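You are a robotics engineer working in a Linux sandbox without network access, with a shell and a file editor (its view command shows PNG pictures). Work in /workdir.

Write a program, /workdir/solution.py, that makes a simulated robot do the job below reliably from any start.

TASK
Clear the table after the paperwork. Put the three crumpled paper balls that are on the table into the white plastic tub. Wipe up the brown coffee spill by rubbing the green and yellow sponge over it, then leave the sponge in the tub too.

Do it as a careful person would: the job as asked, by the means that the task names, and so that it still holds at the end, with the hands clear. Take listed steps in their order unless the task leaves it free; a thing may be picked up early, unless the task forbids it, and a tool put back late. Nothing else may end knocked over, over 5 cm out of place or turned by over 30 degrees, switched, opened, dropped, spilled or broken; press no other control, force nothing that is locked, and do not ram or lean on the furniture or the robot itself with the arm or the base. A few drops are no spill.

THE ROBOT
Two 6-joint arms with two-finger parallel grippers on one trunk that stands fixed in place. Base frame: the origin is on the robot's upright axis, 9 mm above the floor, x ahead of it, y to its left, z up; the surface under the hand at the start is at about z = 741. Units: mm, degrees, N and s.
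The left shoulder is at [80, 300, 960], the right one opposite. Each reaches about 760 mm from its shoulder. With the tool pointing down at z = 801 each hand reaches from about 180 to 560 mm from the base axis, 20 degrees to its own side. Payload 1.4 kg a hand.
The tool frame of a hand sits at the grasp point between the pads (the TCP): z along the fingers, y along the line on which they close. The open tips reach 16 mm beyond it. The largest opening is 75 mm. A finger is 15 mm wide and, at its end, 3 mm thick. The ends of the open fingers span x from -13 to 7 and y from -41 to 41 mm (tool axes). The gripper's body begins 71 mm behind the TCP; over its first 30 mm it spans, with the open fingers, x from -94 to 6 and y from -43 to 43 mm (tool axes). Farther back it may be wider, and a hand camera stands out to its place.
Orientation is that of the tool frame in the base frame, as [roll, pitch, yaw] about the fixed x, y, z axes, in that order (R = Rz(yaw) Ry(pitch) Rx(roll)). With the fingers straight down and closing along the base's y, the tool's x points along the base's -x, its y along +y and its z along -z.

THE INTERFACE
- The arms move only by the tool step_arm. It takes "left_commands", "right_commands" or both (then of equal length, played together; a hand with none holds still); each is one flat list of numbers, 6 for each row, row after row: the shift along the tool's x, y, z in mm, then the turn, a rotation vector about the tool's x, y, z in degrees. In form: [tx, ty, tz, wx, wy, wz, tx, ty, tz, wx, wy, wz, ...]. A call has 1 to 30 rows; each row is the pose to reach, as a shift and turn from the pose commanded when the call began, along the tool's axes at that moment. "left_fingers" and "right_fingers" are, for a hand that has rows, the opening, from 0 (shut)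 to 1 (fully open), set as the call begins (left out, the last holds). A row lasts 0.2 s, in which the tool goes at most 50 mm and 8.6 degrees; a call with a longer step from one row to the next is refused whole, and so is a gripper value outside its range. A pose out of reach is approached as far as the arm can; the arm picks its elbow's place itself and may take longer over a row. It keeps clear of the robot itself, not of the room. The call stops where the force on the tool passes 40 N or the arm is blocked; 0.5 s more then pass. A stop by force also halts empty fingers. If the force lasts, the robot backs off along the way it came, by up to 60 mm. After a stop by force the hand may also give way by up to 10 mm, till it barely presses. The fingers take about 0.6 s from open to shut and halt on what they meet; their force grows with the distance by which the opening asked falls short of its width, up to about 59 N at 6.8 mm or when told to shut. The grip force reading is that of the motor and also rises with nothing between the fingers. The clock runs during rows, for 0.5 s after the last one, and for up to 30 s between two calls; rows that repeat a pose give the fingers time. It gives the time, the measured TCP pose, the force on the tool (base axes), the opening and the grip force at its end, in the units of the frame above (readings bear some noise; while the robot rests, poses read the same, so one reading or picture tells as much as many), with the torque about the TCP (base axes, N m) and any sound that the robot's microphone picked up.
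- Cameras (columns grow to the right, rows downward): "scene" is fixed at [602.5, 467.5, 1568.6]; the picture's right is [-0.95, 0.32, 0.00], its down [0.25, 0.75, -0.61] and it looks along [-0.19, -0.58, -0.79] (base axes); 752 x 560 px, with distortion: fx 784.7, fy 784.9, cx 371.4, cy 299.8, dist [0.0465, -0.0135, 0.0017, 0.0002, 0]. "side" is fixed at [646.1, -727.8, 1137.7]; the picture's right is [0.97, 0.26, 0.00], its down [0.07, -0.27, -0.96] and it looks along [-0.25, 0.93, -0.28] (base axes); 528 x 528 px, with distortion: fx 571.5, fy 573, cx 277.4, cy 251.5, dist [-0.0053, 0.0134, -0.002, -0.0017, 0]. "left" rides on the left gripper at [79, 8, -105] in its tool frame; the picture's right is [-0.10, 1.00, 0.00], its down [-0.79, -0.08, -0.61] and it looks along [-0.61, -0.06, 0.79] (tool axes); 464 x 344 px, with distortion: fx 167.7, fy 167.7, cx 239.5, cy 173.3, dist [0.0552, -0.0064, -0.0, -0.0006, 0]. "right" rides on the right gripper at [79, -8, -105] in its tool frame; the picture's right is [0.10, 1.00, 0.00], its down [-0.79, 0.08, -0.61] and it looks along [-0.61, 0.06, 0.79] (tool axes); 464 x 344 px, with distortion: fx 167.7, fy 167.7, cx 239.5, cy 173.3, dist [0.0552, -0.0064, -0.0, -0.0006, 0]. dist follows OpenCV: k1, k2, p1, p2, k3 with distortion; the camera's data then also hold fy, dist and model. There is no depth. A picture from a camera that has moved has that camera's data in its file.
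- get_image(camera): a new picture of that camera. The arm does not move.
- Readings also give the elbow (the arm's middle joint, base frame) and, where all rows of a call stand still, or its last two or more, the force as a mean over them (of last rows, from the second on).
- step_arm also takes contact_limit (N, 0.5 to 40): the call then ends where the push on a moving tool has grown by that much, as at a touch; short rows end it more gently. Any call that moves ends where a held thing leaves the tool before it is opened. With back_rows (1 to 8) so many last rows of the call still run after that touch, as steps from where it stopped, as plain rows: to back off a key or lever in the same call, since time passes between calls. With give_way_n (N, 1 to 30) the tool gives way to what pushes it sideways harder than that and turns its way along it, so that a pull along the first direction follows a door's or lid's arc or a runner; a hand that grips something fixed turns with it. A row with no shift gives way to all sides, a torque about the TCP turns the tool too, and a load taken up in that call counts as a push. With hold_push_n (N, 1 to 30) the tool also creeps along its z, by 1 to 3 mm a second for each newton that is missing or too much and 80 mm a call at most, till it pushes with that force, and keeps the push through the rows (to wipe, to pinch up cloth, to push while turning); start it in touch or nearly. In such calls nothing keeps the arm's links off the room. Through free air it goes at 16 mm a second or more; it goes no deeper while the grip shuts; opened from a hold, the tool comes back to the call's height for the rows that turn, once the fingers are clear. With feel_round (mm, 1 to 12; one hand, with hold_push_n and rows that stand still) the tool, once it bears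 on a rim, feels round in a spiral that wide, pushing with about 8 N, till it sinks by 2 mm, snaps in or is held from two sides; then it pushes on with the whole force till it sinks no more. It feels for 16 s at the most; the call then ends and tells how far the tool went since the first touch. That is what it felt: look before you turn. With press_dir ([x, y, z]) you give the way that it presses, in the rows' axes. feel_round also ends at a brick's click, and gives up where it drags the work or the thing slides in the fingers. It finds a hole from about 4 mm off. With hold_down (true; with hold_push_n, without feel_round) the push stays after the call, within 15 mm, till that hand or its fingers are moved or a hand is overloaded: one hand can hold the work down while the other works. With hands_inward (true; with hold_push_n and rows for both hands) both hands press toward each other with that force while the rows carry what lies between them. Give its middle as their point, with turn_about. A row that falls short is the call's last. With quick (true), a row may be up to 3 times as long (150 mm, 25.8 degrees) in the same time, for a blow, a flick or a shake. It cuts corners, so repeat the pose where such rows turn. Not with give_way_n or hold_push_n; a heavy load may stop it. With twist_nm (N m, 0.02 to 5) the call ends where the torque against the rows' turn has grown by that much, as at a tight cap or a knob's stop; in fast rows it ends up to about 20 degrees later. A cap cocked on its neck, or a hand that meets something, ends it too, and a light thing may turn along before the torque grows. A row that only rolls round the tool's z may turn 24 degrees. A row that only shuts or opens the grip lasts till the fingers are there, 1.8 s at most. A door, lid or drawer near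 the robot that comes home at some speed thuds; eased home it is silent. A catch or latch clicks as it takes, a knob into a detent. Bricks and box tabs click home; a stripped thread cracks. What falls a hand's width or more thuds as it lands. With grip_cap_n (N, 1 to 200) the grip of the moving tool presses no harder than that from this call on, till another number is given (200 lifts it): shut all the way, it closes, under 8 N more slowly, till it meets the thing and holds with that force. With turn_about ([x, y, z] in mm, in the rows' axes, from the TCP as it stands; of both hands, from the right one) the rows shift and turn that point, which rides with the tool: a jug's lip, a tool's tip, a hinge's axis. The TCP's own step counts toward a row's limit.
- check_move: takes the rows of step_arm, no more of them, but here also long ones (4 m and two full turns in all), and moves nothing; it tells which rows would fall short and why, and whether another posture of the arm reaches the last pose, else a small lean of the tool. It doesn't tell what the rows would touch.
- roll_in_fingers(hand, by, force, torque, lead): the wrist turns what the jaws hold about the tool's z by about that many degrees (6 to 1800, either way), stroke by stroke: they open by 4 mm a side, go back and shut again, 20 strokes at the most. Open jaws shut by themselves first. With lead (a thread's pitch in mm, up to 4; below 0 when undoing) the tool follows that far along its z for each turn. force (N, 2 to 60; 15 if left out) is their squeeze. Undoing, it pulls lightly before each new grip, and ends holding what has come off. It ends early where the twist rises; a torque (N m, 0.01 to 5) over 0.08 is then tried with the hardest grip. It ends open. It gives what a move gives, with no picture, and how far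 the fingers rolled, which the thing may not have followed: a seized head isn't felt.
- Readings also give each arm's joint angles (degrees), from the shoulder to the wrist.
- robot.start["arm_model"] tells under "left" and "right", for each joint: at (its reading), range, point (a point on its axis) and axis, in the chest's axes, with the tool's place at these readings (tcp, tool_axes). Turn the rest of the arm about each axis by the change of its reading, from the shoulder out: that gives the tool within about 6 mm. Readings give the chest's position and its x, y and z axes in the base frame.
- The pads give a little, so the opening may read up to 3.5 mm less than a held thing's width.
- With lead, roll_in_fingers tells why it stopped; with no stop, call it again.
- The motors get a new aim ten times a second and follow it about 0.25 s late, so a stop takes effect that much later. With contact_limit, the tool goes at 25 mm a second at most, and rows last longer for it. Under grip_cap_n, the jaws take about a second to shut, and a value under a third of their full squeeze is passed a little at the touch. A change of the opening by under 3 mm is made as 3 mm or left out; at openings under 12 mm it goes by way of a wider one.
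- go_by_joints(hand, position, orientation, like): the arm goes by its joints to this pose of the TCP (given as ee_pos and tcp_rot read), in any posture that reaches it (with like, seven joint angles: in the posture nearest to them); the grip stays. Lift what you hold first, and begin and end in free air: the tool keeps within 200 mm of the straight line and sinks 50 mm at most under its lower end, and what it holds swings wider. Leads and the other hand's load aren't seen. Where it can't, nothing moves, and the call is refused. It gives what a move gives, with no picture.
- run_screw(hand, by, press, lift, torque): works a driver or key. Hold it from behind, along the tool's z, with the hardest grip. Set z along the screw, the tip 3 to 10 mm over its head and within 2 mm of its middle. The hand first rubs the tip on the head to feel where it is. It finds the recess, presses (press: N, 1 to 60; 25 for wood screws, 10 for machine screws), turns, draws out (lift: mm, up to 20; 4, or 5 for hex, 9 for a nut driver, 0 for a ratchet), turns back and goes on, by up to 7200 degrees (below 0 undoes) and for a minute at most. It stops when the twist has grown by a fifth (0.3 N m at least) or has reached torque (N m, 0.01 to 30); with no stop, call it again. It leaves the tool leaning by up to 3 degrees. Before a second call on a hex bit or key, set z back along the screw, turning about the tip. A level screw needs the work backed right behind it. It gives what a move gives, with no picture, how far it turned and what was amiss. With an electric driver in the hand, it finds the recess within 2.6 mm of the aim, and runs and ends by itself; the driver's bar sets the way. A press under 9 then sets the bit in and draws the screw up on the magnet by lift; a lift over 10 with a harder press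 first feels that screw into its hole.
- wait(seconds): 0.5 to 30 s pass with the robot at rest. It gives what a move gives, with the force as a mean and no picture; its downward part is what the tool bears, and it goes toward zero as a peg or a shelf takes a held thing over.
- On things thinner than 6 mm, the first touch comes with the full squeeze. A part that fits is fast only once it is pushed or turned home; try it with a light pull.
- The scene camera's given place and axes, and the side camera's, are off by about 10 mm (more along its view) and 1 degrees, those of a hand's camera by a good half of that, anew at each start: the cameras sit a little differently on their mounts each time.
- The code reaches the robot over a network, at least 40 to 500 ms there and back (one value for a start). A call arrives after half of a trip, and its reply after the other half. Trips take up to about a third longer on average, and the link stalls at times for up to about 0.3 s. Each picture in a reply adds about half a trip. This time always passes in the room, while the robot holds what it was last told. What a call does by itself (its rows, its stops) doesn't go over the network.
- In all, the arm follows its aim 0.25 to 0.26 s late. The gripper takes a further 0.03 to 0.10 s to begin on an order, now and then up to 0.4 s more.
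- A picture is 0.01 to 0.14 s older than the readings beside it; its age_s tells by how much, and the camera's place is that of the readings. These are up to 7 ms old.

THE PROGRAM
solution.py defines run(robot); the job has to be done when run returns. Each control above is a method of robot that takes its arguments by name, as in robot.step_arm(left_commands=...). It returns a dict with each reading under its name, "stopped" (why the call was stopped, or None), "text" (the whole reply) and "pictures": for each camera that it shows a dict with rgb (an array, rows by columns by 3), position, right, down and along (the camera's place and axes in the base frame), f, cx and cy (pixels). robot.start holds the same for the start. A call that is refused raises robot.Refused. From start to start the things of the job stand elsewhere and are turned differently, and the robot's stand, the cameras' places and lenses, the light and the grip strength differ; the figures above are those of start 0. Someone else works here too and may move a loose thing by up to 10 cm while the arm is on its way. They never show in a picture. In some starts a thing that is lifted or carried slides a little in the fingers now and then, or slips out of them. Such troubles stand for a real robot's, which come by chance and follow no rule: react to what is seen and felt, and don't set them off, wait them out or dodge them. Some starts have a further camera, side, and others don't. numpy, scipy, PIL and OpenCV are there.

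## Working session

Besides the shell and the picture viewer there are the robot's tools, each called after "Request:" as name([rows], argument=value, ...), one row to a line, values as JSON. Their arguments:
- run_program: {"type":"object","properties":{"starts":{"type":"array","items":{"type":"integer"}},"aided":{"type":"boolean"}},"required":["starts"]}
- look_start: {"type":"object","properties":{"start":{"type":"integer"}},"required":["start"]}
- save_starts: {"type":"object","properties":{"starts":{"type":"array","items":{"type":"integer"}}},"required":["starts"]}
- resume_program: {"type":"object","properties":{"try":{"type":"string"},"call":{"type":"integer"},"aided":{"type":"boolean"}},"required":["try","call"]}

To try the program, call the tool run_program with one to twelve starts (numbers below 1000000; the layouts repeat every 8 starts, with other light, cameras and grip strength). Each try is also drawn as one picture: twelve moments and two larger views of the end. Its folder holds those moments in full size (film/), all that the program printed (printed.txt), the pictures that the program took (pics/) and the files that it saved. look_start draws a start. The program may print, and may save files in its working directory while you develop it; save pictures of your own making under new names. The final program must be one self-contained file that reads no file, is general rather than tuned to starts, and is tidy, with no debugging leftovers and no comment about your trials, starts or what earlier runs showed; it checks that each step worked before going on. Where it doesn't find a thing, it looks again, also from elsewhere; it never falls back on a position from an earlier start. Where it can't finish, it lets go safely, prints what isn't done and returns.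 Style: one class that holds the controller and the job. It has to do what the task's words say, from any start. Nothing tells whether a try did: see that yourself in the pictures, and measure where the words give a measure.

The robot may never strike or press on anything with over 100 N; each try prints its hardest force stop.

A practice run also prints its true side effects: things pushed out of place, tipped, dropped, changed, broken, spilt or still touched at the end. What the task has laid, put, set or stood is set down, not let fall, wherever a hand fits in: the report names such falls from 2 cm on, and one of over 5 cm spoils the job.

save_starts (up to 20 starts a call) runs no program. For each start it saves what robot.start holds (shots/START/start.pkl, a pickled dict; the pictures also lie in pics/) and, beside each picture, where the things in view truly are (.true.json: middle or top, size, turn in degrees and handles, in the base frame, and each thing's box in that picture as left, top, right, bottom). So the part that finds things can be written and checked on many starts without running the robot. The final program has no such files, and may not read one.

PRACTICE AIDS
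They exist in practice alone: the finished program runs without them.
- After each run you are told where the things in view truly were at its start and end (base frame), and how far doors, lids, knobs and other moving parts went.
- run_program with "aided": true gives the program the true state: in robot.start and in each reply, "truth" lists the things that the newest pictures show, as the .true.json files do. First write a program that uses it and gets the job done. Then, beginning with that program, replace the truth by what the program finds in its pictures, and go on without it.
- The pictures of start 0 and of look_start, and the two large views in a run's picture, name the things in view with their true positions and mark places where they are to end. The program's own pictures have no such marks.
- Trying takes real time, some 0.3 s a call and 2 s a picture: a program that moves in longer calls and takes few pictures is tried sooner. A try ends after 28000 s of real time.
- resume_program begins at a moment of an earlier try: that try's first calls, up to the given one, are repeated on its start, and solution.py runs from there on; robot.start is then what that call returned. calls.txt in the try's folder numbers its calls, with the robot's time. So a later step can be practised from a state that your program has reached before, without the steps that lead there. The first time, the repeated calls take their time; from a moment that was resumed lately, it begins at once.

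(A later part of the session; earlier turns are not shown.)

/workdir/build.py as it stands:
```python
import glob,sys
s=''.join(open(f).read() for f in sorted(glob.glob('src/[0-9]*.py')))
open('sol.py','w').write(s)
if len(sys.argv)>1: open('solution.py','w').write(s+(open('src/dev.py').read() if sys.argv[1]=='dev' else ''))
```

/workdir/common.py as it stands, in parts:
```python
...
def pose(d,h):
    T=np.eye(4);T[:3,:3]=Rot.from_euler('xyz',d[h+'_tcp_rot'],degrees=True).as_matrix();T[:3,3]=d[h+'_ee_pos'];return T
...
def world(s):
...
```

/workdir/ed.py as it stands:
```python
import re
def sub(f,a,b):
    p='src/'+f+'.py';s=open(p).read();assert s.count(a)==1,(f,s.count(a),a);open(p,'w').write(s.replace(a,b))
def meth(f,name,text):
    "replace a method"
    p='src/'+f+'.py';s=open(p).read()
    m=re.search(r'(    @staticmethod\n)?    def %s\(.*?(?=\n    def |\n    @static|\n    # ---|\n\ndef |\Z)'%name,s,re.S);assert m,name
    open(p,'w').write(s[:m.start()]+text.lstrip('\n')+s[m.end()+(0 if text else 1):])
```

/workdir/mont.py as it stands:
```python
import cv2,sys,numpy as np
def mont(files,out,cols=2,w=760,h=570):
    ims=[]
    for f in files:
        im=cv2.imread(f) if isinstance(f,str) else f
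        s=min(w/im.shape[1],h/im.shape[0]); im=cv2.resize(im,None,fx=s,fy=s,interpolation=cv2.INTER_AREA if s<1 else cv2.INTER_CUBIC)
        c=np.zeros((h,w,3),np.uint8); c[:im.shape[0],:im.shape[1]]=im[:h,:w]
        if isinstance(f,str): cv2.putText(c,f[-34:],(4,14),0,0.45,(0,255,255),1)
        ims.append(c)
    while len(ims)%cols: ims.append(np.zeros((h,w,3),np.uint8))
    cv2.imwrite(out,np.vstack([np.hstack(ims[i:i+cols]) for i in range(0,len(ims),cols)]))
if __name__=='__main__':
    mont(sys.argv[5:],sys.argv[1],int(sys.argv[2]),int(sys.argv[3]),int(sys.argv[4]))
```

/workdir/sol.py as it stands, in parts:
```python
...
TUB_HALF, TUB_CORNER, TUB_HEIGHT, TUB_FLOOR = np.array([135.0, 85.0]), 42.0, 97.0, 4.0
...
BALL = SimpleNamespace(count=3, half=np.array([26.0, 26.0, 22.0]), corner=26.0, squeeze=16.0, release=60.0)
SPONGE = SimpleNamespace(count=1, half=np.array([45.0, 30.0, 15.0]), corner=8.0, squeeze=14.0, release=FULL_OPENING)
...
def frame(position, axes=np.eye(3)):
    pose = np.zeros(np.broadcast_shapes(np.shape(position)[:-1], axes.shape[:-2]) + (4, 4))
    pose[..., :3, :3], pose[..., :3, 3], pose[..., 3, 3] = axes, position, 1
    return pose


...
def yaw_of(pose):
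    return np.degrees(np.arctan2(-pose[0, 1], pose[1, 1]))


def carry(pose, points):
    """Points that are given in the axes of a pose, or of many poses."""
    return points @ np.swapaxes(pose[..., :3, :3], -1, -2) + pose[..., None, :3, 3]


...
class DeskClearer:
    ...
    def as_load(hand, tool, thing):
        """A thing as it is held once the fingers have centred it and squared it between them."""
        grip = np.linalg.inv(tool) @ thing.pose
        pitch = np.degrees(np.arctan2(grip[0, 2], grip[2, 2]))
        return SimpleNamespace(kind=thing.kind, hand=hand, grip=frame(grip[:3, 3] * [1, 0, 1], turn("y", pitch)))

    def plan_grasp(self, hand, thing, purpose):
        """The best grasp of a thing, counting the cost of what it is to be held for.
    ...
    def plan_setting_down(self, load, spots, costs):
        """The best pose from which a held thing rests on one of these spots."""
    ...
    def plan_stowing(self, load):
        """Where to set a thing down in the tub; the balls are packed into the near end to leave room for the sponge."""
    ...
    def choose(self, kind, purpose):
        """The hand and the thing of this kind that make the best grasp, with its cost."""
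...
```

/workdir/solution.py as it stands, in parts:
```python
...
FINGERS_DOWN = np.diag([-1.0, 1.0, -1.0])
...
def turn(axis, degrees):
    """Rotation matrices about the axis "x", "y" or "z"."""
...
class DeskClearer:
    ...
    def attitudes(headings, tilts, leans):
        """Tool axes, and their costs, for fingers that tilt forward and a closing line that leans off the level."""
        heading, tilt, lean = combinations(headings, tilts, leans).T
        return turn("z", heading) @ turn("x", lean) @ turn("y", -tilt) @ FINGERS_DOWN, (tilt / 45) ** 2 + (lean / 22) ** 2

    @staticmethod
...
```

```bash
cd /workdir && f=""; for r in 017_start9 011_start105 012_start204 014_start34 017_start5 017_start32; do f="$f $(ls runs/$r/pics/*scene.png | tail -1)"; done; python mont.py v/a.png 3 600 447 $f; f=""; for r in 017_start9 011_start105 012_start204 014_start34 017_start5 017_start32; do f="$f $(ls runs/$r/pics/*{left,right}.png | sort | tail -1)"; done; python mont.py v/b.png 3 600 447 $f
```

```text
(no output)
```

View /workdir/v/b.png

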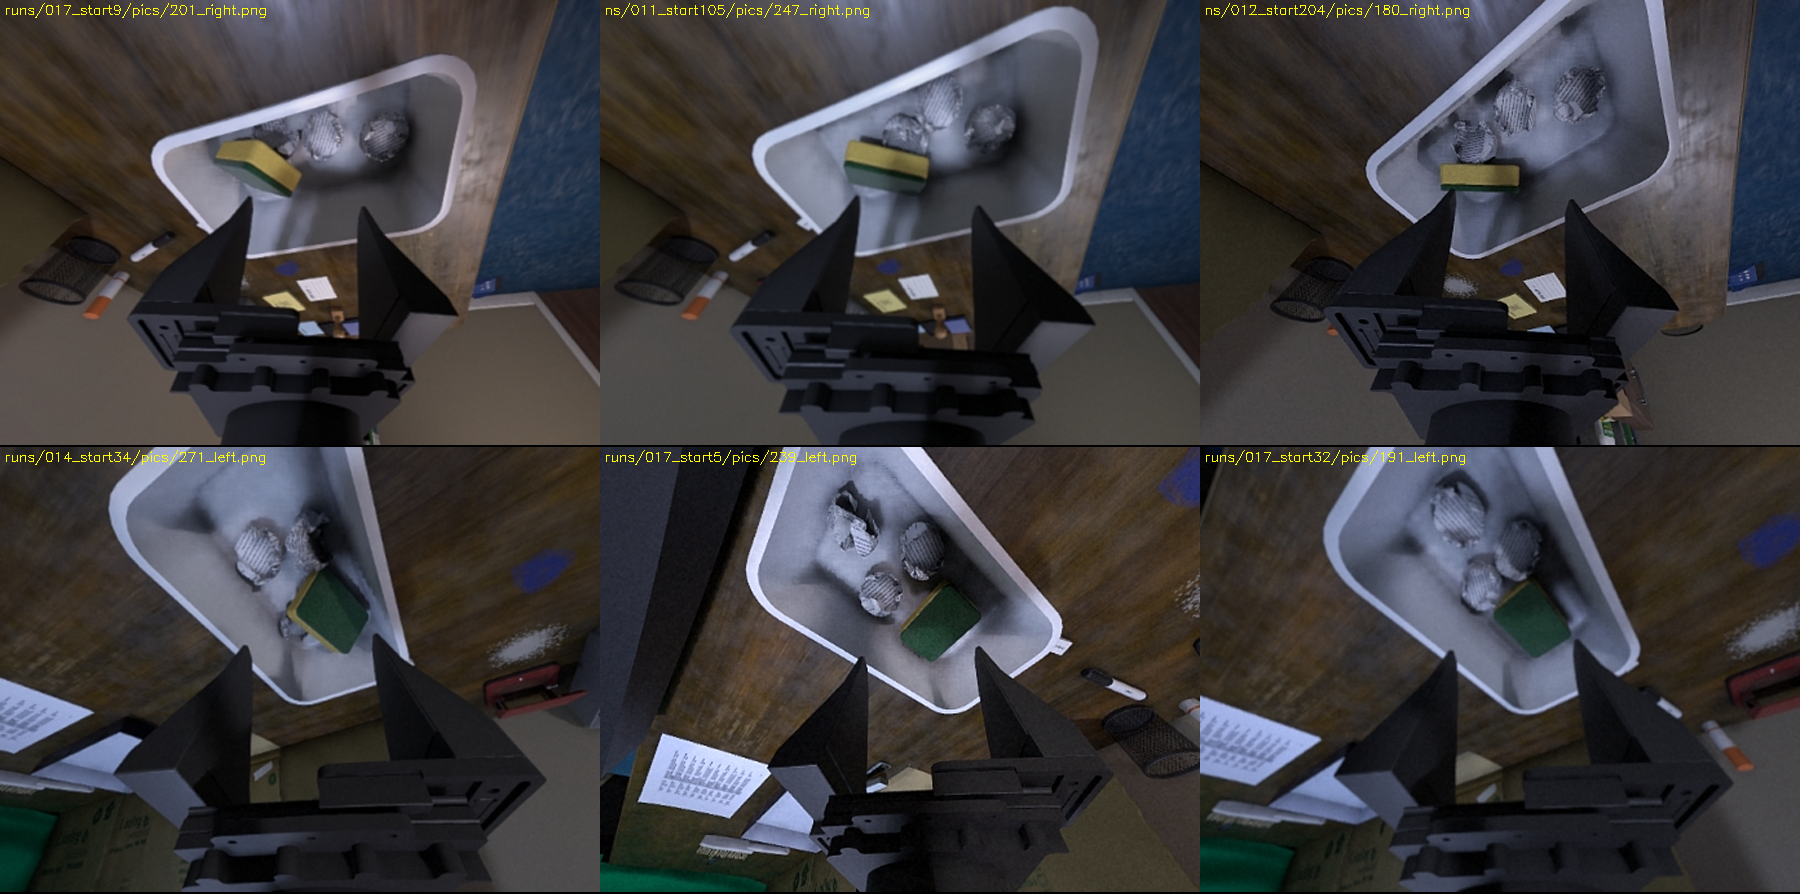

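```bash
cd /workdir && cat > t41.py <<'E'
from common import *
from sol import *
from multiprocessing import Pool
def f(s):
    J=world(s);o=[]
    for kind in (BALL,BALL,BALL,SPONGE):
        c=J.choose(kind,J.stowing_cost);p=J.plan_grasp(c.hand,c.thing,J.stowing_cost);L=J.as_load(c.hand,p.pose,c.thing);J.loose=[t for t in J.loose if t is not c.thing]
        if len(J.stowed)>=1:
            o.append('%s %s'%(c.hand,'ball' if kind is BALL else 'sponge'))
            for y in (-30,-15,0,15,30):
                r=[]
                for x in (range(-77,12,11) if kind is SPONGE else range(-22,56,11)):
                    q=J.plan_setting_down(L,carry(J.tub,np.array([[x,y,TUB_FLOOR-TUB_HEIGHT]])),np.zeros(1))
                    r.append('%4d:%5.1f y%4.0f'%(x,q.cost,(yaw_of(q.pose)-yaw_of(J.tub))%360-180 if q.pose is not None else 0))
                o.append('%4d '%y+' '.join(r))
        q=J.plan_stowing(L);P=np.linalg.inv(J.tub)@q.pose@L.grip;J.stowed.append(SimpleNamespace(kind=kind,pose=frame(P[:3,3])))
    return '%d tub %s\n'%(s,J.tub[:2,3].round())+'\n'.join(o)
print('\n'.join(Pool(2).map(f,[9,4])))
E
python t41.py
```

```text
9 tub [ 462. -106.]
right ball
 -30  -22: 11.8 y -27  -11:  7.3 y -41    0:  8.1 y -40   11:  6.5 y -38   22:  5.9 y -37   33:  8.6 y -36   44: 14.6 y  -5   55: 14.2 y  27
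 -15  -22:  2.2 y  17  -11:  2.9 y  18    0:  3.3 y -25   11:  2.9 y -24   22:  2.6 y -23   33:  2.7 y -22   44:  3.7 y  10   55:  7.8 y  11
   0  -22:  0.5 y   1  -11:  0.4 y   3    0:  0.4 y   4   11:  0.4 y   5   22:  0.4 y   6   33:  0.5 y   8   44:  3.0 y   9   55:  9.2 y  -5
  15  -22:  0.6 y  90  -11:  0.6 y  92    0:  0.6 y  93   11:  0.6 y  94   22:  1.0 y  81   33:  3.0 y  -8   44:  4.4 y 128   55:  8.2 y 115
  30  -22:  0.2 y  89  -11:  0.2 y  91    0:  0.2 y  92   11:  0.3 y  93   22:  1.1 y  80   33:  3.2 y 111   44:  2.9 y 113   55:  2.5 y  99
right ball
 -30  -22: 13.5 y -42  -11:  7.8 y -41    0:  9.0 y -40   11: 10.5 y -38   22: 12.7 y -37   33: 18.8 y -36   44: 16.0 y -35   55: 21.5 y  87
 -15  -22:  2.4 y  17  -11:  4.1 y  18    0:  5.7 y   5   11:  8.9 y   6   22: 10.4 y 157   33:  9.0 y 158   44:  9.6 y  10   55: 12.0 y  11
   0  -22:  0.8 y   1  -11:  0.6 y   3    0:  1.7 y   4   11:  5.9 y  20   22: 13.6 y 156   33:  7.8 y 158   44:  6.7 y 159   55: 13.2 y 160
  15  -22:  2.9 y -15  -11:  4.0 y  32    0:  7.3 y  33   11: 11.5 y  79   22:  8.5 y  96   33: 14.6 y  -8   44: 11.6 y  -7   55: 11.1 y 115
  30  -22:  4.2 y  59  -11:  9.1 y  61    0: 13.9 y  47   11:  7.3 y  93   22: 10.3 y  80   33: 10.3 y  66   44: 15.9 y 113   55: 12.7 y  99
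right sponge
 -30  -77: 27.9 y  87  -66: 20.1 y 104  -55: 25.6 y 105  -44: 30.8 y 106  -33: 25.0 y  77  -22: 24.0 y  78  -11: 24.4 y  79    0: 27.3 y  95   11: 31.0 y  97
 -15  -77: 13.7 y  12  -66: 11.4 y  88  -55: 18.0 y  89  -44: 12.0 y  -0  -33:  6.8 y  16  -22:  9.7 y  92  -11: 11.2 y 108    0: 13.9 y   5   11: 18.7 y 141
   0  -77: 14.1 y  11  -66: 11.1 y  87  -55: 17.1 y  13  -44:  9.7 y  -1  -33:  8.3 y -15  -22:  9.3 y  91  -11: 14.7 y  78    0:  9.6 y  79   11: 12.2 y  35
  15  -77: 13.5 y -20  -66:  9.2 y  86  -55: 16.9 y -18  -44: 11.8 y  -2  -33: 13.6 y 119  -22: 15.1 y  75  -11: 13.6 y   2    0:  9.5 y  33   11: 12.0 y  79
  30  -77: 24.3 y 113  -66: 14.8 y  70  -55: 21.2 y  71  -44: 27.4 y  57  -33: 26.3 y  88  -22: 29.0 y  74  -11: 31.4 y  61    0: 24.0 y  92   11: 22.0 y  78
4 tub [ 440. -201.]
right ball
 -30  -22:  6.4 y -51  -11:  7.5 y -50    0:  6.8 y -34   11:  6.1 y -48   22:  5.9 y -46   33:  7.7 y -30   44: 13.4 y -29   55: 17.7 y  18
 -15  -22:  2.5 y  22  -11:  2.7 y   9    0:  2.5 y -20   11:  2.1 y -19   22:  2.0 y -17   33:  1.9 y -16   44:  4.1 y -15   55:  6.5 y  17
   0  -22:  0.6 y   6  -11:  0.4 y   7    0:  0.3 y  -6   11:  0.3 y  -5   22:  0.3 y  -4   33:  0.3 y  -2   44:  2.4 y  -1   55:  6.8 y   1
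  15  -22:  0.7 y  95  -11:  0.7 y  81    0:  0.7 y  82   11:  0.7 y  84   22:  1.2 y  85   33:  2.5 y  26   44:  4.0 y  13   55:  7.6 y -16
  30  -22:  0.2 y  93  -11:  0.2 y  95    0:  0.3 y  96   11:  0.4 y  97   22:  1.1 y  84   33:  3.6 y 115   44:  3.0 y 117   55:  2.7 y 103
right ball
 -30  -22:  7.7 y -51  -11:  6.9 y -50    0:  7.4 y -49   11:  9.5 y -33   22: 12.5 y -31   33: 14.1 y -45   44: 16.8 y -44   55: 20.4 y -42
 -15  -22:  2.7 y  22  -11:  3.6 y   9    0:  3.6 y  10   11:  6.2 y  11   22: 10.0 y -17   33:  6.6 y 164   44:  9.0 y -30   55:  9.7 y  17
   0  -22:  0.8 y   6  -11:  0.6 y   7    0:  1.1 y   9   11:  6.3 y  10   22: 12.5 y  26   33:  8.1 y 163   44:  5.8 y 164   55:  9.3 y 166
  15  -22:  3.1 y -10  -11:  4.5 y  21    0:  7.6 y  22   11:  9.1 y  24   22:  8.1 y  85   33: 13.7 y  86   44: 12.0 y  -2   55:  9.2 y -16
  30  -22:  5.0 y  48  -11:  8.7 y  50    0: 14.5 y  66   11:  6.6 y  82   22: 10.5 y  84   33:  8.6 y  70   44: 13.4 y 117   55: 11.1 y 103
right sponge
 -30  -77: 33.9 y -42  -66: 29.4 y -41  -55: 32.9 y -55  -44: 42.8 y -54  -33: 47.8 y   7  -22: 40.8 y -51  -11: 32.7 y -50    0: 29.4 y -49   11: 35.0 y -48
 -15  -77: 25.7 y 107  -66: 26.3 y   3  -55: 29.3 y  19  -44: 31.5 y -10  -33: 22.5 y  -9  -22: 15.9 y   7  -11: 13.5 y  -6    0: 17.1 y  -5   11: 20.2 y -19
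   0  -77: 25.1 y  91  -66: 24.0 y 107  -55: 19.8 y 153  -44: 15.1 y 154  -33: 14.4 y 155  -22: 14.5 y   6  -11: 20.7 y  -8    0: 21.3 y   9   11: 23.7 y  40
  15  -77: 20.8 y  89  -66: 20.0 y 105  -55: 27.7 y 106  -44: 18.1 y 152  -33: 18.9 y 154  -22: 20.4 y  20  -11: 20.6 y  -9    0: 14.3 y   7   11: 11.1 y  24
  30  -77: 22.9 y  88  -66: 15.7 y  89  -55: 21.4 y  90  -44: 27.0 y  91  -33: 24.4 y  92  -22: 27.5 y  93  -11: 34.9 y  95    0: 23.4 y  81   11: 20.5 y  82
```

```bash
cd /workdir && python - <<'E'
from ed import *
sub('5plan','''        return turn("z", heading) @ turn("x", lean) @ turn("y", -tilt) @ FINGERS_DOWN, (tilt / 45) ** 2 + (lean / 22) ** 2
''','''        axes = turn("z", heading) @ turn("x", lean) @ turn("y", -tilt) @ FINGERS_DOWN
        return axes, (tilt / 45) ** 2 + (lean / 22) ** 2
''')
E
python build.py final && awk 'length>120' solution.py; wc -l solution.py; grep -n 'open(\|pickle\|truth\|imwrite\|print(' solution.py; python -c "import solution"
```

```text
1369 solution.py
1360:            print("Stopped:", trouble)
1365:        print("Not done: " + "; ".join(to_do) if to_do else "The desk is cleared.")
```

Request:
run_program(starts=[3000,3001,3002,3003,3004,3005,3006,3007,3008,3009], aided=false)

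```text
start 3000: the program ran to its end; ended at 456 s after 210 calls; force stops 0; side effects: none; picture: runs/018_start3000/film.png
truly, at the start (base frame, mm): paper ball middle [610.0, -200.0, 768.0], turned -171.0 degrees; white tub middle [460.0, 64.0, 797.0], turned -176.0 degrees; paper ball middle [565.0, -95.0, 768.0], turned -83.0 degrees; paper ball middle [715.0, 25.0, 767.0], turned -58.0 degrees; sponge middle [425.0, -96.0, 764.0]; loose job slip middle [552.0, 431.0, 748.0], its own corners [[514.0, 482.0, 747.0], [517.0, 377.0, 747.0], [591.0, 380.0, 747.0], [587.0, 485.0, 748.0]], 100% lying open; rubber stamp middle [528.0, 560.0, 786.0], turned -96.0 degrees; stapler arm middle [704.0, -343.0, 787.0], turned to -0.0 degrees (shut 0.0, open 5.0); staple magazine middle [703.0, -327.0, 771.0], slid to 0.0 (shut 0.0, open 60.0); staple carrier middle [704.0, -344.0, 775.0], turned to -0.0 degrees (shut 0.0, open 10.0); slip pad middle [655.0, 468.0, 751.0], turned -81.0 degrees; eraser middle [662.0, 143.0, 753.0], turned -156.0 degrees; stapler middle [704.0, -344.0, 755.0], turned -177.0 degrees; third printed page middle [414.0, -665.0, 747.0], its own corners [[511.0, -481.0, 747.0], [295.0, -494.0, 747.0], [317.0, -849.0, 751.0], [532.0, -836.0, 749.0]], 100% lying open; second printed page middle [416.0, -667.0, 748.0], its own corners [[515.0, -483.0, 748.0], [299.0, -494.0, 748.0], [317.0, -850.0, 751.0], [533.0, -839.0, 749.0]], 100% lying open; first printed page middle [415.0, -668.0, 748.0], its own corners [[513.0, -484.0, 748.0], [298.0, -496.0, 748.0], [317.0, -851.0, 752.0], [533.0, -840.0, 750.0]], 100% lying open
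truly, at the end (base frame, mm): paper ball middle [430.0, 34.0, 771.0], turned -111.0 degrees; white tub middle [456.0, 63.0, 797.0], turned 179.0 degrees; paper ball middle [368.0, 58.0, 771.0], turned -92.0 degrees; paper ball middle [429.0, 100.0, 778.0], turned -93.0 degrees; sponge middle [510.0, 62.0, 767.0]
truly, parts that move: stapler arm turns from 0 (shut) to 5 (open) degrees: -0 at the start, -0 to -0 on the way, -0 at the end; staple magazine slides from 0 (shut) to 60 (open) mm: 0 at the start, 0 to 0 on the way, 0 at the end; staple carrier turns from 0 (shut) to 10 (open) degrees: -0 at the start, -0 to -0 on the way, -0 at the end; punch lever turns from 0 (shut) to 17 (open) degrees: -0 at the start, -0 to -0 on the way, -0 at the end; punch pins slides from 0 (shut) to 9 (open) mm: -0 at the start, -0 to -0 on the way, -0 at the end
The desk is cleared.

start 3001: the program ran to its end; ended at 408 s after 197 calls; force stops 0; side effects: none; picture: runs/018_start3001/film.png
truly, at the start (base frame, mm): paper ball middle [459.0, -466.0, 778.0], turned -58.0 degrees; white tub middle [462.0, -106.0, 808.0], turned 142.0 degrees; paper ball middle [422.0, -396.0, 779.0], turned 139.0 degrees; paper ball middle [689.0, -362.0, 778.0], turned 102.0 degrees; sponge middle [389.0, -259.0, 774.0]; staple magazine middle [379.0, -559.0, 782.0], slid to 0.0 (shut 0.0, open 60.0); stapler arm middle [369.0, -572.0, 798.0], turned to -0.0 degrees (shut 0.0, open 5.0); staple carrier middle [369.0, -572.0, 786.0], turned to -0.0 degrees (shut 0.0, open 10.0); stapler middle [368.0, -573.0, 766.0], turned 141.0 degrees; eraser middle [665.0, -184.0, 764.0], turned 162.0 degrees; marker pen middle [806.0, -264.0, 767.0], turned 157.0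 degrees; loose job slip middle [778.0, 103.0, 758.0], its own corners [[784.0, 167.0, 758.0], [716.0, 87.0, 758.0], [772.0, 39.0, 758.0], [840.0, 119.0, 758.0]], 100% lying open
truly, at the end (base frame, mm): paper ball middle [397.0, -120.0, 781.0], turned 0.0 degrees; white tub middle [447.0, -116.0, 808.0], turned 140.0 degrees; paper ball middle [382.0, -59.0, 782.0], turned 153.0 degrees; paper ball middle [440.0, -144.0, 781.0], turned 82.0 degrees; sponge middle [484.0, -138.0, 794.0]; third printed page middle [-62.0, -615.0, 758.0], its own corners [[133.0, -544.0, 758.0], [-35.0, -408.0, 758.0], [-258.0, -686.0, 761.0], [-90.0, -821.0, 760.0]], 100% lying open; second printed page middle [-61.0, -617.0, 758.0], its own corners [[135.0, -548.0, 758.0], [-32.0, -411.0, 758.0], [-258.0, -686.0, 762.0], [-91.0, -823.0, 760.0]], 100% lying open; first printed page middle [-63.0, -618.0, 759.0], its own corners [[133.0, -548.0, 759.0], [-34.0, -411.0, 759.0], [-259.0, -688.0, 762.0], [-92.0, -824.0, 760.0]], 100% lying open; stapler arm middle [369.0, -572.0, 798.0], turned to -0.0 degrees (shut 0.0, open 5.0); staple carrier middle [369.0, -572.0, 786.0], turned to -0.0 degrees (shut 0.0, open 10.0); cardboard tray middle [177.0, -772.0, 783.0], turned 142.0 degrees; staple magazine middle [379.0, -559.0, 782.0], slid to 0.0 (shut 0.0, open 60.0); stapler middle [368.0, -573.0, 766.0], turned 141.0 degrees
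truly, parts that move: staple magazine slides from 0 (shut) to 60 (open) mm: 0 at the start, 0 to 0 on the way, 0 at the end; stapler arm turns from 0 (shut) to 5 (open) degrees: -0 at the start, -0 to -0 on the way, -0 at the end; staple carrier turns from 0 (shut) to 10 (open) degrees: -0 at the start, -0 to -0 on the way, -0 at the end; punch lever turns from 0 (shut) to 17 (open) degrees: -0 at the start, -0 to -0 on the way, -0 at the end; punch pins slides from 0 (shut) to 9 (open) mm: -0 at the start, -0 to -0 on the way, -0 at the end
The desk is cleared.

start 3002: the program ran to its end; ended at 446 s after 188 calls; force stops 0; side effects: none; picture: runs/018_start3002/film.png
truly, at the start (base frame, mm): paper ball middle [535.0, -96.0, 780.0], turned 120.0 degrees; white tub middle [359.0, 164.0, 810.0], turned -174.0 degrees; paper ball middle [573.0, 129.0, 780.0], turned -92.0 degrees; paper ball middle [579.0, 51.0, 780.0], turned -98.0 degrees; sponge middle [294.0, -127.0, 776.0]; eraser middle [559.0, 249.0, 765.0], turned -154.0 degrees; stapler arm middle [616.0, -235.0, 800.0], turned to -0.0 degrees (shut 0.0, open 5.0); staple carrier middle [616.0, -236.0, 788.0], turned to -0.0 degrees (shut 0.0, open 10.0); staple magazine middle [614.0, -219.0, 784.0], slid to 0.0 (shut 0.0, open 60.0); stapler middle [616.0, -236.0, 768.0], turned -175.0 degrees; loose job slip middle [440.0, 534.0, 760.0], its own corners [[399.0, 584.0, 760.0], [406.0, 479.0, 760.0], [480.0, 484.0, 760.0], [473.0, 589.0, 760.0]], 100% lying open; third printed page middle [336.0, -566.0, 760.0], its own corners [[427.0, -379.0, 760.0], [212.0, -399.0, 760.0], [245.0, -753.0, 763.0], [460.0, -734.0, 761.0]], 100% lying open; second printed page middle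 [338.0, -568.0, 760.0], its own corners [[432.0, -381.0, 760.0], [216.0, -399.0, 760.0], [245.0, -754.0, 764.0], [461.0, -736.0, 762.0]], 100% lying open; first printed page middle [338.0, -569.0, 761.0], its own corners [[430.0, -382.0, 760.0], [215.0, -401.0, 760.0], [245.0, -755.0, 764.0], [461.0, -737.0, 762.0]], 100% lying open; cardboard tray middle [617.0, -512.0, 785.0], turned -174.0 degrees; slip pad middle [541.0, 574.0, 764.0], turned -79.0 degrees
truly, at the end (base frame, mm): paper ball middle [341.0, 134.0, 783.0], turned -163.0 degrees; white tub middle [360.0, 164.0, 810.0], turned -174.0 degrees; paper ball middle [334.0, 197.0, 783.0], turned -166.0 degrees; paper ball middle [273.0, 157.0, 783.0], turned -96.0 degrees; sponge middle [416.0, 171.0, 779.0]; third printed page middle [336.0, -566.0, 760.0], its own corners [[427.0, -379.0, 760.0], [212.0, -399.0, 760.0], [245.0, -753.0, 763.0], [460.0, -734.0, 761.0]], 100% lying open; first printed page middle [338.0, -569.0, 761.0], its own corners [[430.0, -382.0, 760.0], [215.0, -401.0, 760.0], [245.0, -755.0, 764.0], [461.0, -737.0, 762.0]], 100% lying open; second printed page middle [338.0, -568.0, 760.0], its own corners [[432.0, -381.0, 760.0], [216.0, -399.0, 760.0], [245.0, -754.0, 764.0], [461.0, -736.0, 762.0]], 100% lying open
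truly, parts that move: stapler arm turns from 0 (shut) to 5 (open) degrees: -0 at the start, -0 to -0 on the way, -0 at the end; staple carrier turns from 0 (shut) to 10 (open) degrees: -0 at the start, -0 to -0 on the way, -0 at the end; staple magazine slides from 0 (shut) to 60 (open) mm: 0 at the start, 0 to 0 on the way, 0 at the end; punch lever turns from 0 (shut) to 17 (open) degrees: -0 at the start, -0 to -0 on the way, -0 at the end; punch pins slides from 0 (shut) to 9 (open) mm: -0 at the start, -0 to -0 on the way, -0 at the end
The desk is cleared.

start 3003: the program ran to its end; ended at 462 s after 192 calls; force stops 0; side effects: none; picture: runs/018_start3003/film.png
truly, at the start (base frame, mm): paper ball middle [674.0, -147.0, 768.0], turned -117.0 degrees; white tub middle [347.0, 87.0, 798.0], turned -178.0 degrees; paper ball middle [455.0, -85.0, 769.0], turned -16.0 degrees; paper ball middle [690.0, -24.0, 768.0], turned 67.0 degrees; sponge middle [264.0, -83.0, 764.0]; stapler arm middle [578.0, -328.0, 788.0], turned to -0.0 degrees (shut 0.0, open 5.0); loose job slip middle [452.0, 451.0, 749.0], its own corners [[415.0, 504.0, 748.0], [415.0, 399.0, 748.0], [489.0, 399.0, 748.0], [489.0, 504.0, 748.0]], 100% lying open; staple carrier middle [578.0, -328.0, 776.0], turned to -0.0 degrees (shut 0.0, open 10.0); staple magazine middle [578.0, -312.0, 772.0], slid to 0.0 (shut 0.0, open 60.0); stapler middle [578.0, -329.0, 756.0], turned -178.0 degrees; eraser middle [552.0, 160.0, 754.0], turned -158.0 degrees; slip pad middle [556.0, 485.0, 752.0], turned -83.0 degrees; rubber stamp middle [432.0, 581.0, 787.0], turned -98.0 degrees; marker pen middle [711.0, 190.0, 757.0], turned -163.0 degrees; cardboard tray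 middle [562.0, -604.0, 773.0], turned -178.0 degrees; punch lever middle [756.0, 351.0, 803.0], turned to -0.0 degrees (shut 0.0, open 17.0)
truly, at the end (base frame, mm): paper ball middle [328.0, 52.0, 771.0], turned -36.0 degrees; white tub middle [349.0, 93.0, 798.0], turned -179.0 degrees; paper ball middle [265.0, 90.0, 771.0], turned -34.0 degrees; paper ball middle [323.0, 127.0, 771.0], turned 24.0 degrees; sponge middle [408.0, 93.0, 767.0]; third printed page middle [278.0, -640.0, 748.0], its own corners [[381.0, -459.0, 748.0], [165.0, -465.0, 748.0], [175.0, -821.0, 752.0], [390.0, -815.0, 750.0]], 100% lying open; first printed page middle [279.0, -643.0, 749.0], its own corners [[383.0, -463.0, 749.0], [167.0, -467.0, 749.0], [175.0, -823.0, 753.0], [391.0, -818.0, 751.0]], 100% lying open; second printed page middle [280.0, -642.0, 749.0], its own corners [[385.0, -462.0, 749.0], [169.0, -466.0, 749.0], [175.0, -821.0, 752.0], [391.0, -818.0, 750.0]], 100% lying open
truly, parts that move: stapler arm turns from 0 (shut) to 5 (open) degrees: -0 at the start, -0 to -0 on the way, -0 at the end; staple carrier turns from 0 (shut) to 10 (open) degrees: -0 at the start, -0 to -0 on the way, -0 at the end; staple magazine slides from 0 (shut) to 60 (open) mm: 0 at the start, 0 to 0 on the way, 0 at the end; punch lever turns from 0 (shut) to 17 (open) degrees: -0 at the start, -0 to -0 on the way, -0 at the end; punch pins slides from 0 (shut) to 9 (open) mm: -0 at the start, -0 to -0 on the way, -0 at the end
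The desk is cleared.

start 3004: the program ran to its end; ended at 318 s after 156 calls; force stops 0; side effects: none; picture: runs/018_start3004/film.png
truly, at the start (base frame, mm): paper ball middle [316.0, -602.0, 762.0], turned 66.0 degrees; white tub middle [440.0, -201.0, 792.0], turned 141.0 degrees; paper ball middle [388.0, -433.0, 763.0], turned -2.0 degrees; paper ball middle [680.0, -457.0, 762.0], turned 121.0 degrees; sponge middle [228.0, -294.0, 758.0]; stapler arm middle [341.0, -665.0, 782.0], turned to -0.0 degrees (shut 0.0, open 5.0); staple carrier middle [340.0, -666.0, 770.0], turned to -0.0 degrees (shut 0.0, open 10.0); staple magazine middle [351.0, -653.0, 766.0], slid to 0.0 (shut 0.0, open 60.0); stapler middle [340.0, -666.0, 750.0], turned 140.0 degrees; cardboard tray middle [146.0, -863.0, 767.0], turned 141.0 degrees; second printed page middle [-90.0, -705.0, 743.0], its own corners [[107.0, -639.0, 742.0], [-58.0, -499.0, 742.0], [-288.0, -771.0, 746.0], [-123.0, -911.0, 744.0]], 100% lying open; third printed page middle [-91.0, -702.0, 742.0], its own corners [[105.0, -634.0, 742.0], [-61.0, -496.0, 742.0], [-288.0, -771.0, 746.0], [-122.0, -908.0, 744.0]], 100% lying open; first printed page middle [-92.0, -705.0, 743.0], its own corners [[105.0, -638.0, 743.0], [-61.0, -500.0, 743.0], [-289.0, -773.0, 747.0], [-123.0, -911.0, 745.0]], 100% lying open
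truly, at the end (base frame, mm): paper ball middle [414.0, -212.0, 765.0], turned -180.0 degrees; white tub middle [448.0, -204.0, 792.0], turned 141.0 degrees; paper ball middle [386.0, -152.0, 766.0], turned -34.0 degrees; paper ball middle [476.0, -237.0, 765.0], turned 119.0 degrees; sponge middle [522.0, -261.0, 792.0]; third printed page middle [-91.0, -702.0, 742.0], its own corners [[105.0, -634.0, 742.0], [-61.0, -496.0, 742.0], [-288.0, -771.0, 746.0], [-122.0, -908.0, 744.0]], 100% lying open; second printed page middle [-90.0, -705.0, 743.0], its own corners [[107.0, -639.0, 742.0], [-58.0, -499.0, 742.0], [-288.0, -771.0, 746.0], [-123.0, -911.0, 744.0]], 100% lying open; first printed page middle [-92.0, -705.0, 743.0], its own corners [[105.0, -638.0, 743.0], [-61.0, -500.0, 743.0], [-289.0, -773.0, 747.0], [-123.0, -911.0, 745.0]], 100% lying open
truly, parts that move: stapler arm turns from 0 (shut) to 5 (open) degrees: -0 at the start, -0 to -0 on the way, -0 at the end; staple carrier turns from 0 (shut) to 10 (open) degrees: -0 at the start, -0 to -0 on the way, -0 at the end; staple magazine slides from 0 (shut) to 60 (open) mm: 0 at the start, 0 to 0 on the way, 0 at the end; punch lever turns from 0 (shut) to 17 (open) degrees: -0 at the start, -0 to -0 on the way, -0 at the end; punch pins slides from 0 (shut) to 9 (open) mm: -0 at the start, -0 to -0 on the way, -0 at the end
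The desk is cleared.

start 3005: the program ran to its end; ended at 386 s after 174 calls; force stops 0; side effects: none; picture: runs/018_start3005/film.png
truly, at the start (base frame, mm): paper ball middle [532.0, -83.0, 773.0], turned -138.0 degrees; white tub middle [378.0, 158.0, 802.0], turned -177.0 degrees; paper ball middle [485.0, 26.0, 773.0], turned -110.0 degrees; paper ball middle [620.0, 168.0, 772.0], turned -175.0 degrees; sponge middle [289.0, -42.0, 769.0]; eraser middle [582.0, 234.0, 758.0], turned -157.0 degrees; stapler arm middle [616.0, -253.0, 792.0], turned to -0.0 degrees (shut 0.0, open 5.0); staple carrier middle [616.0, -253.0, 780.0], turned to -0.0 degrees (shut 0.0, open 10.0); staple magazine middle [615.0, -237.0, 776.0], slid to 0.0 (shut 0.0, open 60.0); stapler middle [616.0, -254.0, 760.0], turned -177.0 degrees; loose job slip middle [476.0, 524.0, 753.0], its own corners [[438.0, 576.0, 753.0], [440.0, 471.0, 753.0], [514.0, 472.0, 753.0], [512.0, 577.0, 753.0]], 100% lying open; third printed page middle [321.0, -570.0, 753.0], its own corners [[421.0, -388.0, 753.0], [205.0, -397.0, 753.0], [221.0, -753.0, 756.0], [437.0, -743.0, 754.0]], 100% lying open; second printed page middle [323.0, -572.0, 753.0], its own corners [[425.0, -390.0, 753.0], [209.0, -397.0, 753.0], [222.0, -753.0, 756.0], [437.0, -746.0, 755.0]], 100% lying open; first printed page middle [322.0, -573.0, 753.0], its own corners [[423.0, -391.0, 753.0], [207.0, -399.0, 753.0], [222.0, -755.0, 757.0], [437.0, -746.0, 755.0]], 100% lying open; cardboard tray middle [605.0, -529.0, 777.0], turned -177.0 degrees; slip pad middle [580.0, 559.0, 756.0], turned -82.0 degrees
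truly, at the end (base frame, mm): paper ball middle [356.0, 132.0, 776.0], turned -70.0 degrees; white tub middle [379.0, 156.0, 802.0], turned -177.0 degrees; paper ball middle [293.0, 151.0, 776.0], turned -25.0 degrees; paper ball middle [355.0, 192.0, 775.0], turned 172.0 degrees; sponge middle [433.0, 153.0, 772.0]; third printed page middle [321.0, -570.0, 753.0], its own corners [[421.0, -388.0, 753.0], [205.0, -397.0, 753.0], [221.0, -753.0, 756.0], [437.0, -743.0, 754.0]], 100% lying open; first printed page middle [322.0, -573.0, 753.0], its own corners [[423.0, -391.0, 753.0], [207.0, -399.0, 753.0], [222.0, -755.0, 757.0], [437.0, -746.0, 755.0]], 100% lying open; second printed page middle [323.0, -572.0, 753.0], its own corners [[425.0, -390.0, 753.0], [209.0, -397.0, 753.0], [222.0, -753.0, 756.0], [437.0, -746.0, 755.0]], 100% lying open
truly, parts that move: stapler arm turns from 0 (shut) to 5 (open) degrees: -0 at the start, -0 to -0 on the way, -0 at the end; staple carrier turns from 0 (shut) to 10 (open) degrees: -0 at the start, -0 to -0 on the way, -0 at the end; staple magazine slides from 0 (shut) to 60 (open) mm: 0 at the start, 0 to 0 on the way, 0 at the end; punch lever turns from 0 (shut) to 17 (open) degrees: -0 at the start, -0 to -0 on the way, -0 at the end; punch pins slides from 0 (shut) to 9 (open) mm: -0 at the start, -0 to -0 on the way, -0 at the end
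The desk is cleared.

start 3006: the program ran to its end; ended at 515 s after 203 calls; force stops 0; side effects: none; picture: runs/018_start3006/film.png
truly, at the start (base frame, mm): paper ball middle [662.0, -24.0, 761.0], turned 160.0 degrees; white tub middle [433.0, 224.0, 791.0], turned -177.0 degrees; paper ball middle [713.0, 71.0, 762.0], turned -124.0 degrees; paper ball middle [538.0, 78.0, 761.0], turned 145.0 degrees; sponge middle [403.0, 40.0, 757.0]; third printed page middle [379.0, -505.0, 741.0], its own corners [[478.0, -322.0, 741.0], [262.0, -332.0, 741.0], [280.0, -688.0, 744.0], [495.0, -677.0, 742.0]], 100% lying open; second printed page middle [381.0, -506.0, 741.0], its own corners [[482.0, -324.0, 741.0], [267.0, -332.0, 741.0], [280.0, -688.0, 745.0], [496.0, -680.0, 743.0]], 100% lying open; first printed page middle [380.0, -507.0, 742.0], its own corners [[481.0, -325.0, 742.0], [265.0, -334.0, 742.0], [280.0, -690.0, 745.0], [496.0, -680.0, 743.0]], 100% lying open; eraser middle [637.0, 301.0, 747.0], turned -157.0 degrees; stapler arm middle [673.0, -186.0, 781.0], turned to -0.0 degrees (shut 0.0, open 5.0); staple carrier middle [673.0, -187.0, 769.0], turned to -0.0 degrees (shut 0.0, open 10.0); stapler middle [673.0, -187.0, 749.0], turned -177.0 degrees; staple magazine middle [672.0, -170.0, 765.0], slid to 0.0 (shut 0.0, open 60.0); cardboard tray middle [662.0, -463.0, 766.0], turned -177.0 degrees; loose job slip middle [530.0, 590.0, 741.0], its own corners [[492.0, 642.0, 741.0], [494.0, 537.0, 741.0], [568.0, 538.0, 741.0], [566.0, 643.0, 741.0]], 100% lying open; marker pen middle [795.0, 335.0, 750.0], turned -162.0 degrees
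truly, at the end (base frame, mm): paper ball middle [409.0, 261.0, 764.0], turned 132.0 degrees; white tub middle [433.0, 224.0, 791.0], turned -177.0 degrees; paper ball middle [411.0, 185.0, 765.0], turned -14.0 degrees; paper ball middle [349.0, 221.0, 764.0], turned -76.0 degrees; sponge middle [504.0, 221.0, 760.0]
truly, parts that move: stapler arm turns from 0 (shut) to 5 (open) degrees: -0 at the start, -0 to -0 on the way, -0 at the end; staple carrier turns from 0 (shut) to 10 (open) degrees: -0 at the start, -0 to -0 on the way, -0 at the end; staple magazine slides from 0 (shut) to 60 (open) mm: 0 at the start, 0 to 0 on the way, 0 at the end; punch lever turns from 0 (shut) to 17 (open) degrees: -0 at the start, -0 to -0 on the way, -0 at the end; punch pins slides from 0 (shut) to 9 (open) mm: -0 at the start, -0 to -0 on the way, -0 at the end
The desk is cleared.

start 3007: the program ran to its end; ended at 373 s after 173 calls; force stops 0; side effects: none; picture: runs/018_start3007/film.png
truly, at the start (base frame, mm): paper ball middle [671.0, -72.0, 767.0], turned 173.0 degrees; white tub middle [393.0, 151.0, 796.0], turned -174.0 degrees; paper ball middle [668.0, 15.0, 767.0], turned -98.0 degrees; paper ball middle [736.0, 98.0, 766.0], turned -162.0 degrees; sponge middle [486.0, -20.0, 763.0]; eraser middle [592.0, 239.0, 752.0], turned -154.0 degrees; loose job slip middle [471.0, 522.0, 747.0], its own corners [[430.0, 572.0, 747.0], [438.0, 467.0, 747.0], [512.0, 473.0, 747.0], [504.0, 577.0, 747.0]], 100% lying open; stapler arm middle [654.0, -245.0, 786.0], turned to -0.0 degrees (shut 0.0, open 5.0); staple carrier middle [654.0, -246.0, 774.0], turned to -0.0 degrees (shut 0.0, open 10.0); staple magazine middle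 [652.0, -230.0, 770.0], slid to 0.0 (shut 0.0, open 60.0); stapler middle [654.0, -247.0, 754.0], turned -174.0 degrees; third printed page middle [376.0, -579.0, 747.0], its own corners [[466.0, -391.0, 747.0], [251.0, -413.0, 747.0], [287.0, -767.0, 750.0], [502.0, -745.0, 748.0]], 100% lying open; second printed page middle [379.0, -580.0, 747.0], its own corners [[471.0, -393.0, 747.0], [255.0, -413.0, 747.0], [287.0, -767.0, 750.0], [502.0, -748.0, 749.0]], 100% lying open; first printed page middle [378.0, -581.0, 747.0], its own corners [[469.0, -394.0, 747.0], [254.0, -414.0, 747.0], [288.0, -769.0, 751.0], [503.0, -748.0, 749.0]], 100% lying open; slip pad middle [573.0, 563.0, 750.0], turned -79.0 degrees; cardboard tray middle [657.0, -522.0, 771.0], turned -174.0 degrees
truly, at the end (base frame, mm): paper ball middle [305.0, 139.0, 770.0], turned 162.0 degrees; white tub middle [389.0, 148.0, 797.0], turned -173.0 degrees; paper ball middle [374.0, 108.0, 770.0], turned -34.0 degrees; paper ball middle [354.0, 157.0, 773.0], turned 156.0 degrees; sponge middle [437.0, 145.0, 766.0]
truly, parts that move: stapler arm turns from 0 (shut) to 5 (open) degrees: -0 at the start, -0 to -0 on the way, -0 at the end; staple carrier turns from 0 (shut) to 10 (open) degrees: -0 at the start, -0 to -0 on the way, -0 at the end; staple magazine slides from 0 (shut) to 60 (open) mm: 0 at the start, 0 to 0 on the way, 0 at the end; punch lever turns from 0 (shut) to 17 (open) degrees: -0 at the start, -0 to -0 on the way, -0 at the end; punch pins slides from 0 (shut) to 9 (open) mm: -0 at the start, -0 to -0 on the way, -0 at the end
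The desk is cleared.

start 3008: the program ran to its end; ended at 414 s after 166 calls; force stops 0; side effects: none; picture: runs/018_start3008/film.png
truly, at the start (base frame, mm): paper ball middle [610.0, -200.0, 767.0], turned -171.0 degrees; white tub middle [460.0, 64.0, 797.0], turned -176.0 degrees; paper ball middle [565.0, -95.0, 768.0], turned -83.0 degrees; paper ball middle [715.0, 25.0, 767.0], turned -58.0 degrees; sponge middle [425.0, -96.0, 763.0]; loose job slip middle [552.0, 431.0, 747.0], its own corners [[514.0, 482.0, 747.0], [517.0, 377.0, 747.0], [591.0, 380.0, 747.0], [587.0, 485.0, 747.0]], 100% lying open; rubber stamp middle [528.0, 560.0, 786.0], turned -96.0 degrees; stapler arm middle [704.0, -343.0, 787.0], turned to -0.0 degrees (shut 0.0, open 5.0); staple magazine middle [703.0, -327.0, 771.0], slid to 0.0 (shut 0.0, open 60.0); staple carrier middle [704.0, -344.0, 775.0], turned to -0.0 degrees (shut 0.0, open 10.0); slip pad middle [655.0, 468.0, 751.0], turned -81.0 degrees; eraser middle [662.0, 143.0, 753.0], turned -156.0 degrees; stapler middle [704.0, -344.0, 755.0], turned -177.0 degrees; third printed page middle [414.0, -665.0, 747.0], its own corners [[511.0, -481.0, 747.0], [295.0, -494.0, 747.0], [317.0, -849.0, 750.0], [532.0, -836.0, 749.0]], 100% lying open; second printed page middle [416.0, -667.0, 747.0], its own corners [[515.0, -483.0, 747.0], [299.0, -494.0, 747.0], [317.0, -850.0, 751.0], [533.0, -839.0, 749.0]], 100% lying open; first printed page middle [415.0, -668.0, 748.0], its own corners [[513.0, -484.0, 748.0], [298.0, -496.0, 748.0], [317.0, -851.0, 751.0], [533.0, -840.0, 749.0]], 100% lying open
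truly, at the end (base frame, mm): paper ball middle [435.0, 31.0, 770.0], turned -86.0 degrees; white tub middle [459.0, 64.0, 797.0], turned -176.0 degrees; paper ball middle [374.0, 55.0, 771.0], turned -82.0 degrees; paper ball middle [474.0, 81.0, 770.0], turned -128.0 degrees; sponge middle [518.0, 56.0, 787.0]
truly, parts that move: stapler arm turns from 0 (shut) to 5 (open) degrees: -0 at the start, -0 to -0 on the way, -0 at the end; staple magazine slides from 0 (shut) to 60 (open) mm: 0 at the start, 0 to 0 on the way, 0 at the end; staple carrier turns from 0 (shut) to 10 (open) degrees: -0 at the start, -0 to -0 on the way, -0 at the end; punch lever turns from 0 (shut) to 17 (open) degrees: -0 at the start, -0 to -0 on the way, -0 at the end; punch pins slides from 0 (shut) to 9 (open) mm: -0 at the start, -0 to -0 on the way, -0 at the end
The desk is cleared.

start 3009: the program ran to its end; ended at 436 s after 177 calls; force stops 0; side effects: none; picture: runs/018_start3009/film.png
truly, at the start (base frame, mm): paper ball middle [459.0, -466.0, 780.0], turned -58.0 degrees; white tub middle [462.0, -106.0, 810.0], turned 142.0 degrees; paper ball middle [422.0, -396.0, 781.0], turned 139.0 degrees; paper ball middle [689.0, -362.0, 780.0], turned 102.0 degrees; sponge middle [389.0, -259.0, 776.0]; staple magazine middle [379.0, -559.0, 784.0], slid to 0.0 (shut 0.0, open 60.0); stapler arm middle [369.0, -572.0, 800.0], turned to -0.0 degrees (shut 0.0, open 5.0); staple carrier middle [369.0, -572.0, 788.0], turned to -0.0 degrees (shut 0.0, open 10.0); stapler middle [368.0, -573.0, 768.0], turned 141.0 degrees; eraser middle [665.0, -184.0, 766.0], turned 162.0 degrees; marker pen middle [806.0, -264.0, 769.0], turned 157.0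 degrees; loose job slip middle [778.0, 103.0, 760.0], its own corners [[784.0, 167.0, 760.0], [716.0, 87.0, 760.0], [772.0, 39.0, 760.0], [840.0, 119.0, 760.0]], 100% lying open
truly, at the end (base frame, mm): paper ball middle [406.0, -104.0, 783.0], turned 15.0 degrees; white tub middle [465.0, -102.0, 810.0], turned 140.0 degrees; paper ball middle [402.0, -48.0, 784.0], turned 153.0 degrees; paper ball middle [453.0, -119.0, 783.0], turned 67.0 degrees; sponge middle [501.0, -142.0, 796.0]; third printed page middle [-62.0, -615.0, 760.0], its own corners [[133.0, -544.0, 760.0], [-35.0, -408.0, 760.0], [-258.0, -686.0, 763.0], [-90.0, -821.0, 761.0]], 100% lying open; second printed page middle [-61.0, -617.0, 760.0], its own corners [[135.0, -548.0, 760.0], [-32.0, -411.0, 760.0], [-258.0, -686.0, 764.0], [-91.0, -823.0, 762.0]], 100% lying open; first printed page middle [-63.0, -618.0, 761.0], its own corners [[133.0, -548.0, 761.0], [-34.0, -411.0, 761.0], [-259.0, -688.0, 764.0], [-92.0, -824.0, 762.0]], 100% lying open; stapler arm middle [369.0, -572.0, 800.0], turned to -0.0 degrees (shut 0.0, open 5.0); staple carrier middle [369.0, -572.0, 788.0], turned to -0.0 degrees (shut 0.0, open 10.0); cardboard tray middle [177.0, -772.0, 785.0], turned 142.0 degrees; staple magazine middle [379.0, -559.0, 784.0], slid to 0.0 (shut 0.0, open 60.0); stapler middle [368.0, -573.0, 768.0], turned 141.0 degrees
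truly, parts that move: staple magazine slides from 0 (shut) to 60 (open) mm: 0 at the start, 0 to 0 on the way, 0 at the end; stapler arm turns from 0 (shut) to 5 (open) degrees: -0 at the start, -0 to -0 on the way, -0 at the end; staple carrier turns from 0 (shut) to 10 (open) degrees: -0 at the start, -0 to -0 on the way, -0 at the end; punch lever turns from 0 (shut) to 17 (open) degrees: -0 at the start, -0 to -0 on the way, -0 at the end; punch pins slides from 0 (shut) to 9 (open) mm: -0 at the start, -0 to -0 on the way, -0 at the end
The desk is cleared.
```

```bash
cd /workdir; ls runs/018_start3000 runs/018_start3000/film; head -5 runs/018_start3000/calls.txt | cut -c1-300; grep -n 'hold_push' runs/018_start3000/calls.txt | cut -c1-200; for r in runs/018_*; do echo $r $(grep -ci 'thud' $r/calls.txt) $(grep -ci 'stop' $r/calls.txt) $(ls $r/pics/*.png | wc -l); done; ls runs/018_start3000/pics/*.png | xargs -n1 basename | tr '\n' ' '
```

```text
runs/018_start3000:
calls.txt
film
film.png
pics
printed.txt
solution.py

runs/018_start3000/film:
00_0s.png
01_24s.png
02_69s.png
03_106s.png
04_139s.png
05_161s.png
06_215s.png
07_252s.png
08_314s.png
09_351s.png
10_448s.png
11_456s.png
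1 1.2 s step_arm
2 7.2 s step_arm
3 8.4 s step_arm
4 14.4 s step_arm
5 14.4 s get_image
runs/018_start3000 0 0 68
runs/018_start3001 0 0 58
runs/018_start3002 0 0 55
runs/018_start3003 0 0 60
runs/018_start3004 0 0 52
runs/018_start3005 0 0 55
runs/018_start3006 0 0 65
runs/018_start3007 0 0 55
runs/018_start3008 0 0 52
runs/018_start3009 0 0 55
000_left.png 000_right.png 000_scene.png 000_side.png 007_scene.png 008_side.png 011_left.png 013_left.png 015_left.png 018_left.png 020_left.png 023_left.png 030_right.png 032_right.png 035_right.png 037_right.png 040_right.png 042_right.png 048_right.png 049_scene.png 052_right.png 064_right.png 065_scene.png 067_right.png 068_scene.png 078_right.png 079_scene.png 082_right.png 093_right.png 094_scene.png 096_right.png 097_scene.png 107_right.png 108_scene.png 111_right.png 125_right.png 126_scene.png 132_scene.png 133_side.png 135_left.png 137_left.png 139_left.png 144_right.png 146_right.png 148_right.png 155_left.png 156_scene.png 159_left.png 162_left.png 163_scene.png 166_left.png 176_left.png 177_scene.png 179_left.png 180_scene.png 188_left.png 189_scene.png 194_right.png 195_scene.png 198_right.png 219_right.png 221_right.png 223_right.png 224_scene.png 226_right.png 227_scene.png 238_left.png 239_scene.png 
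```

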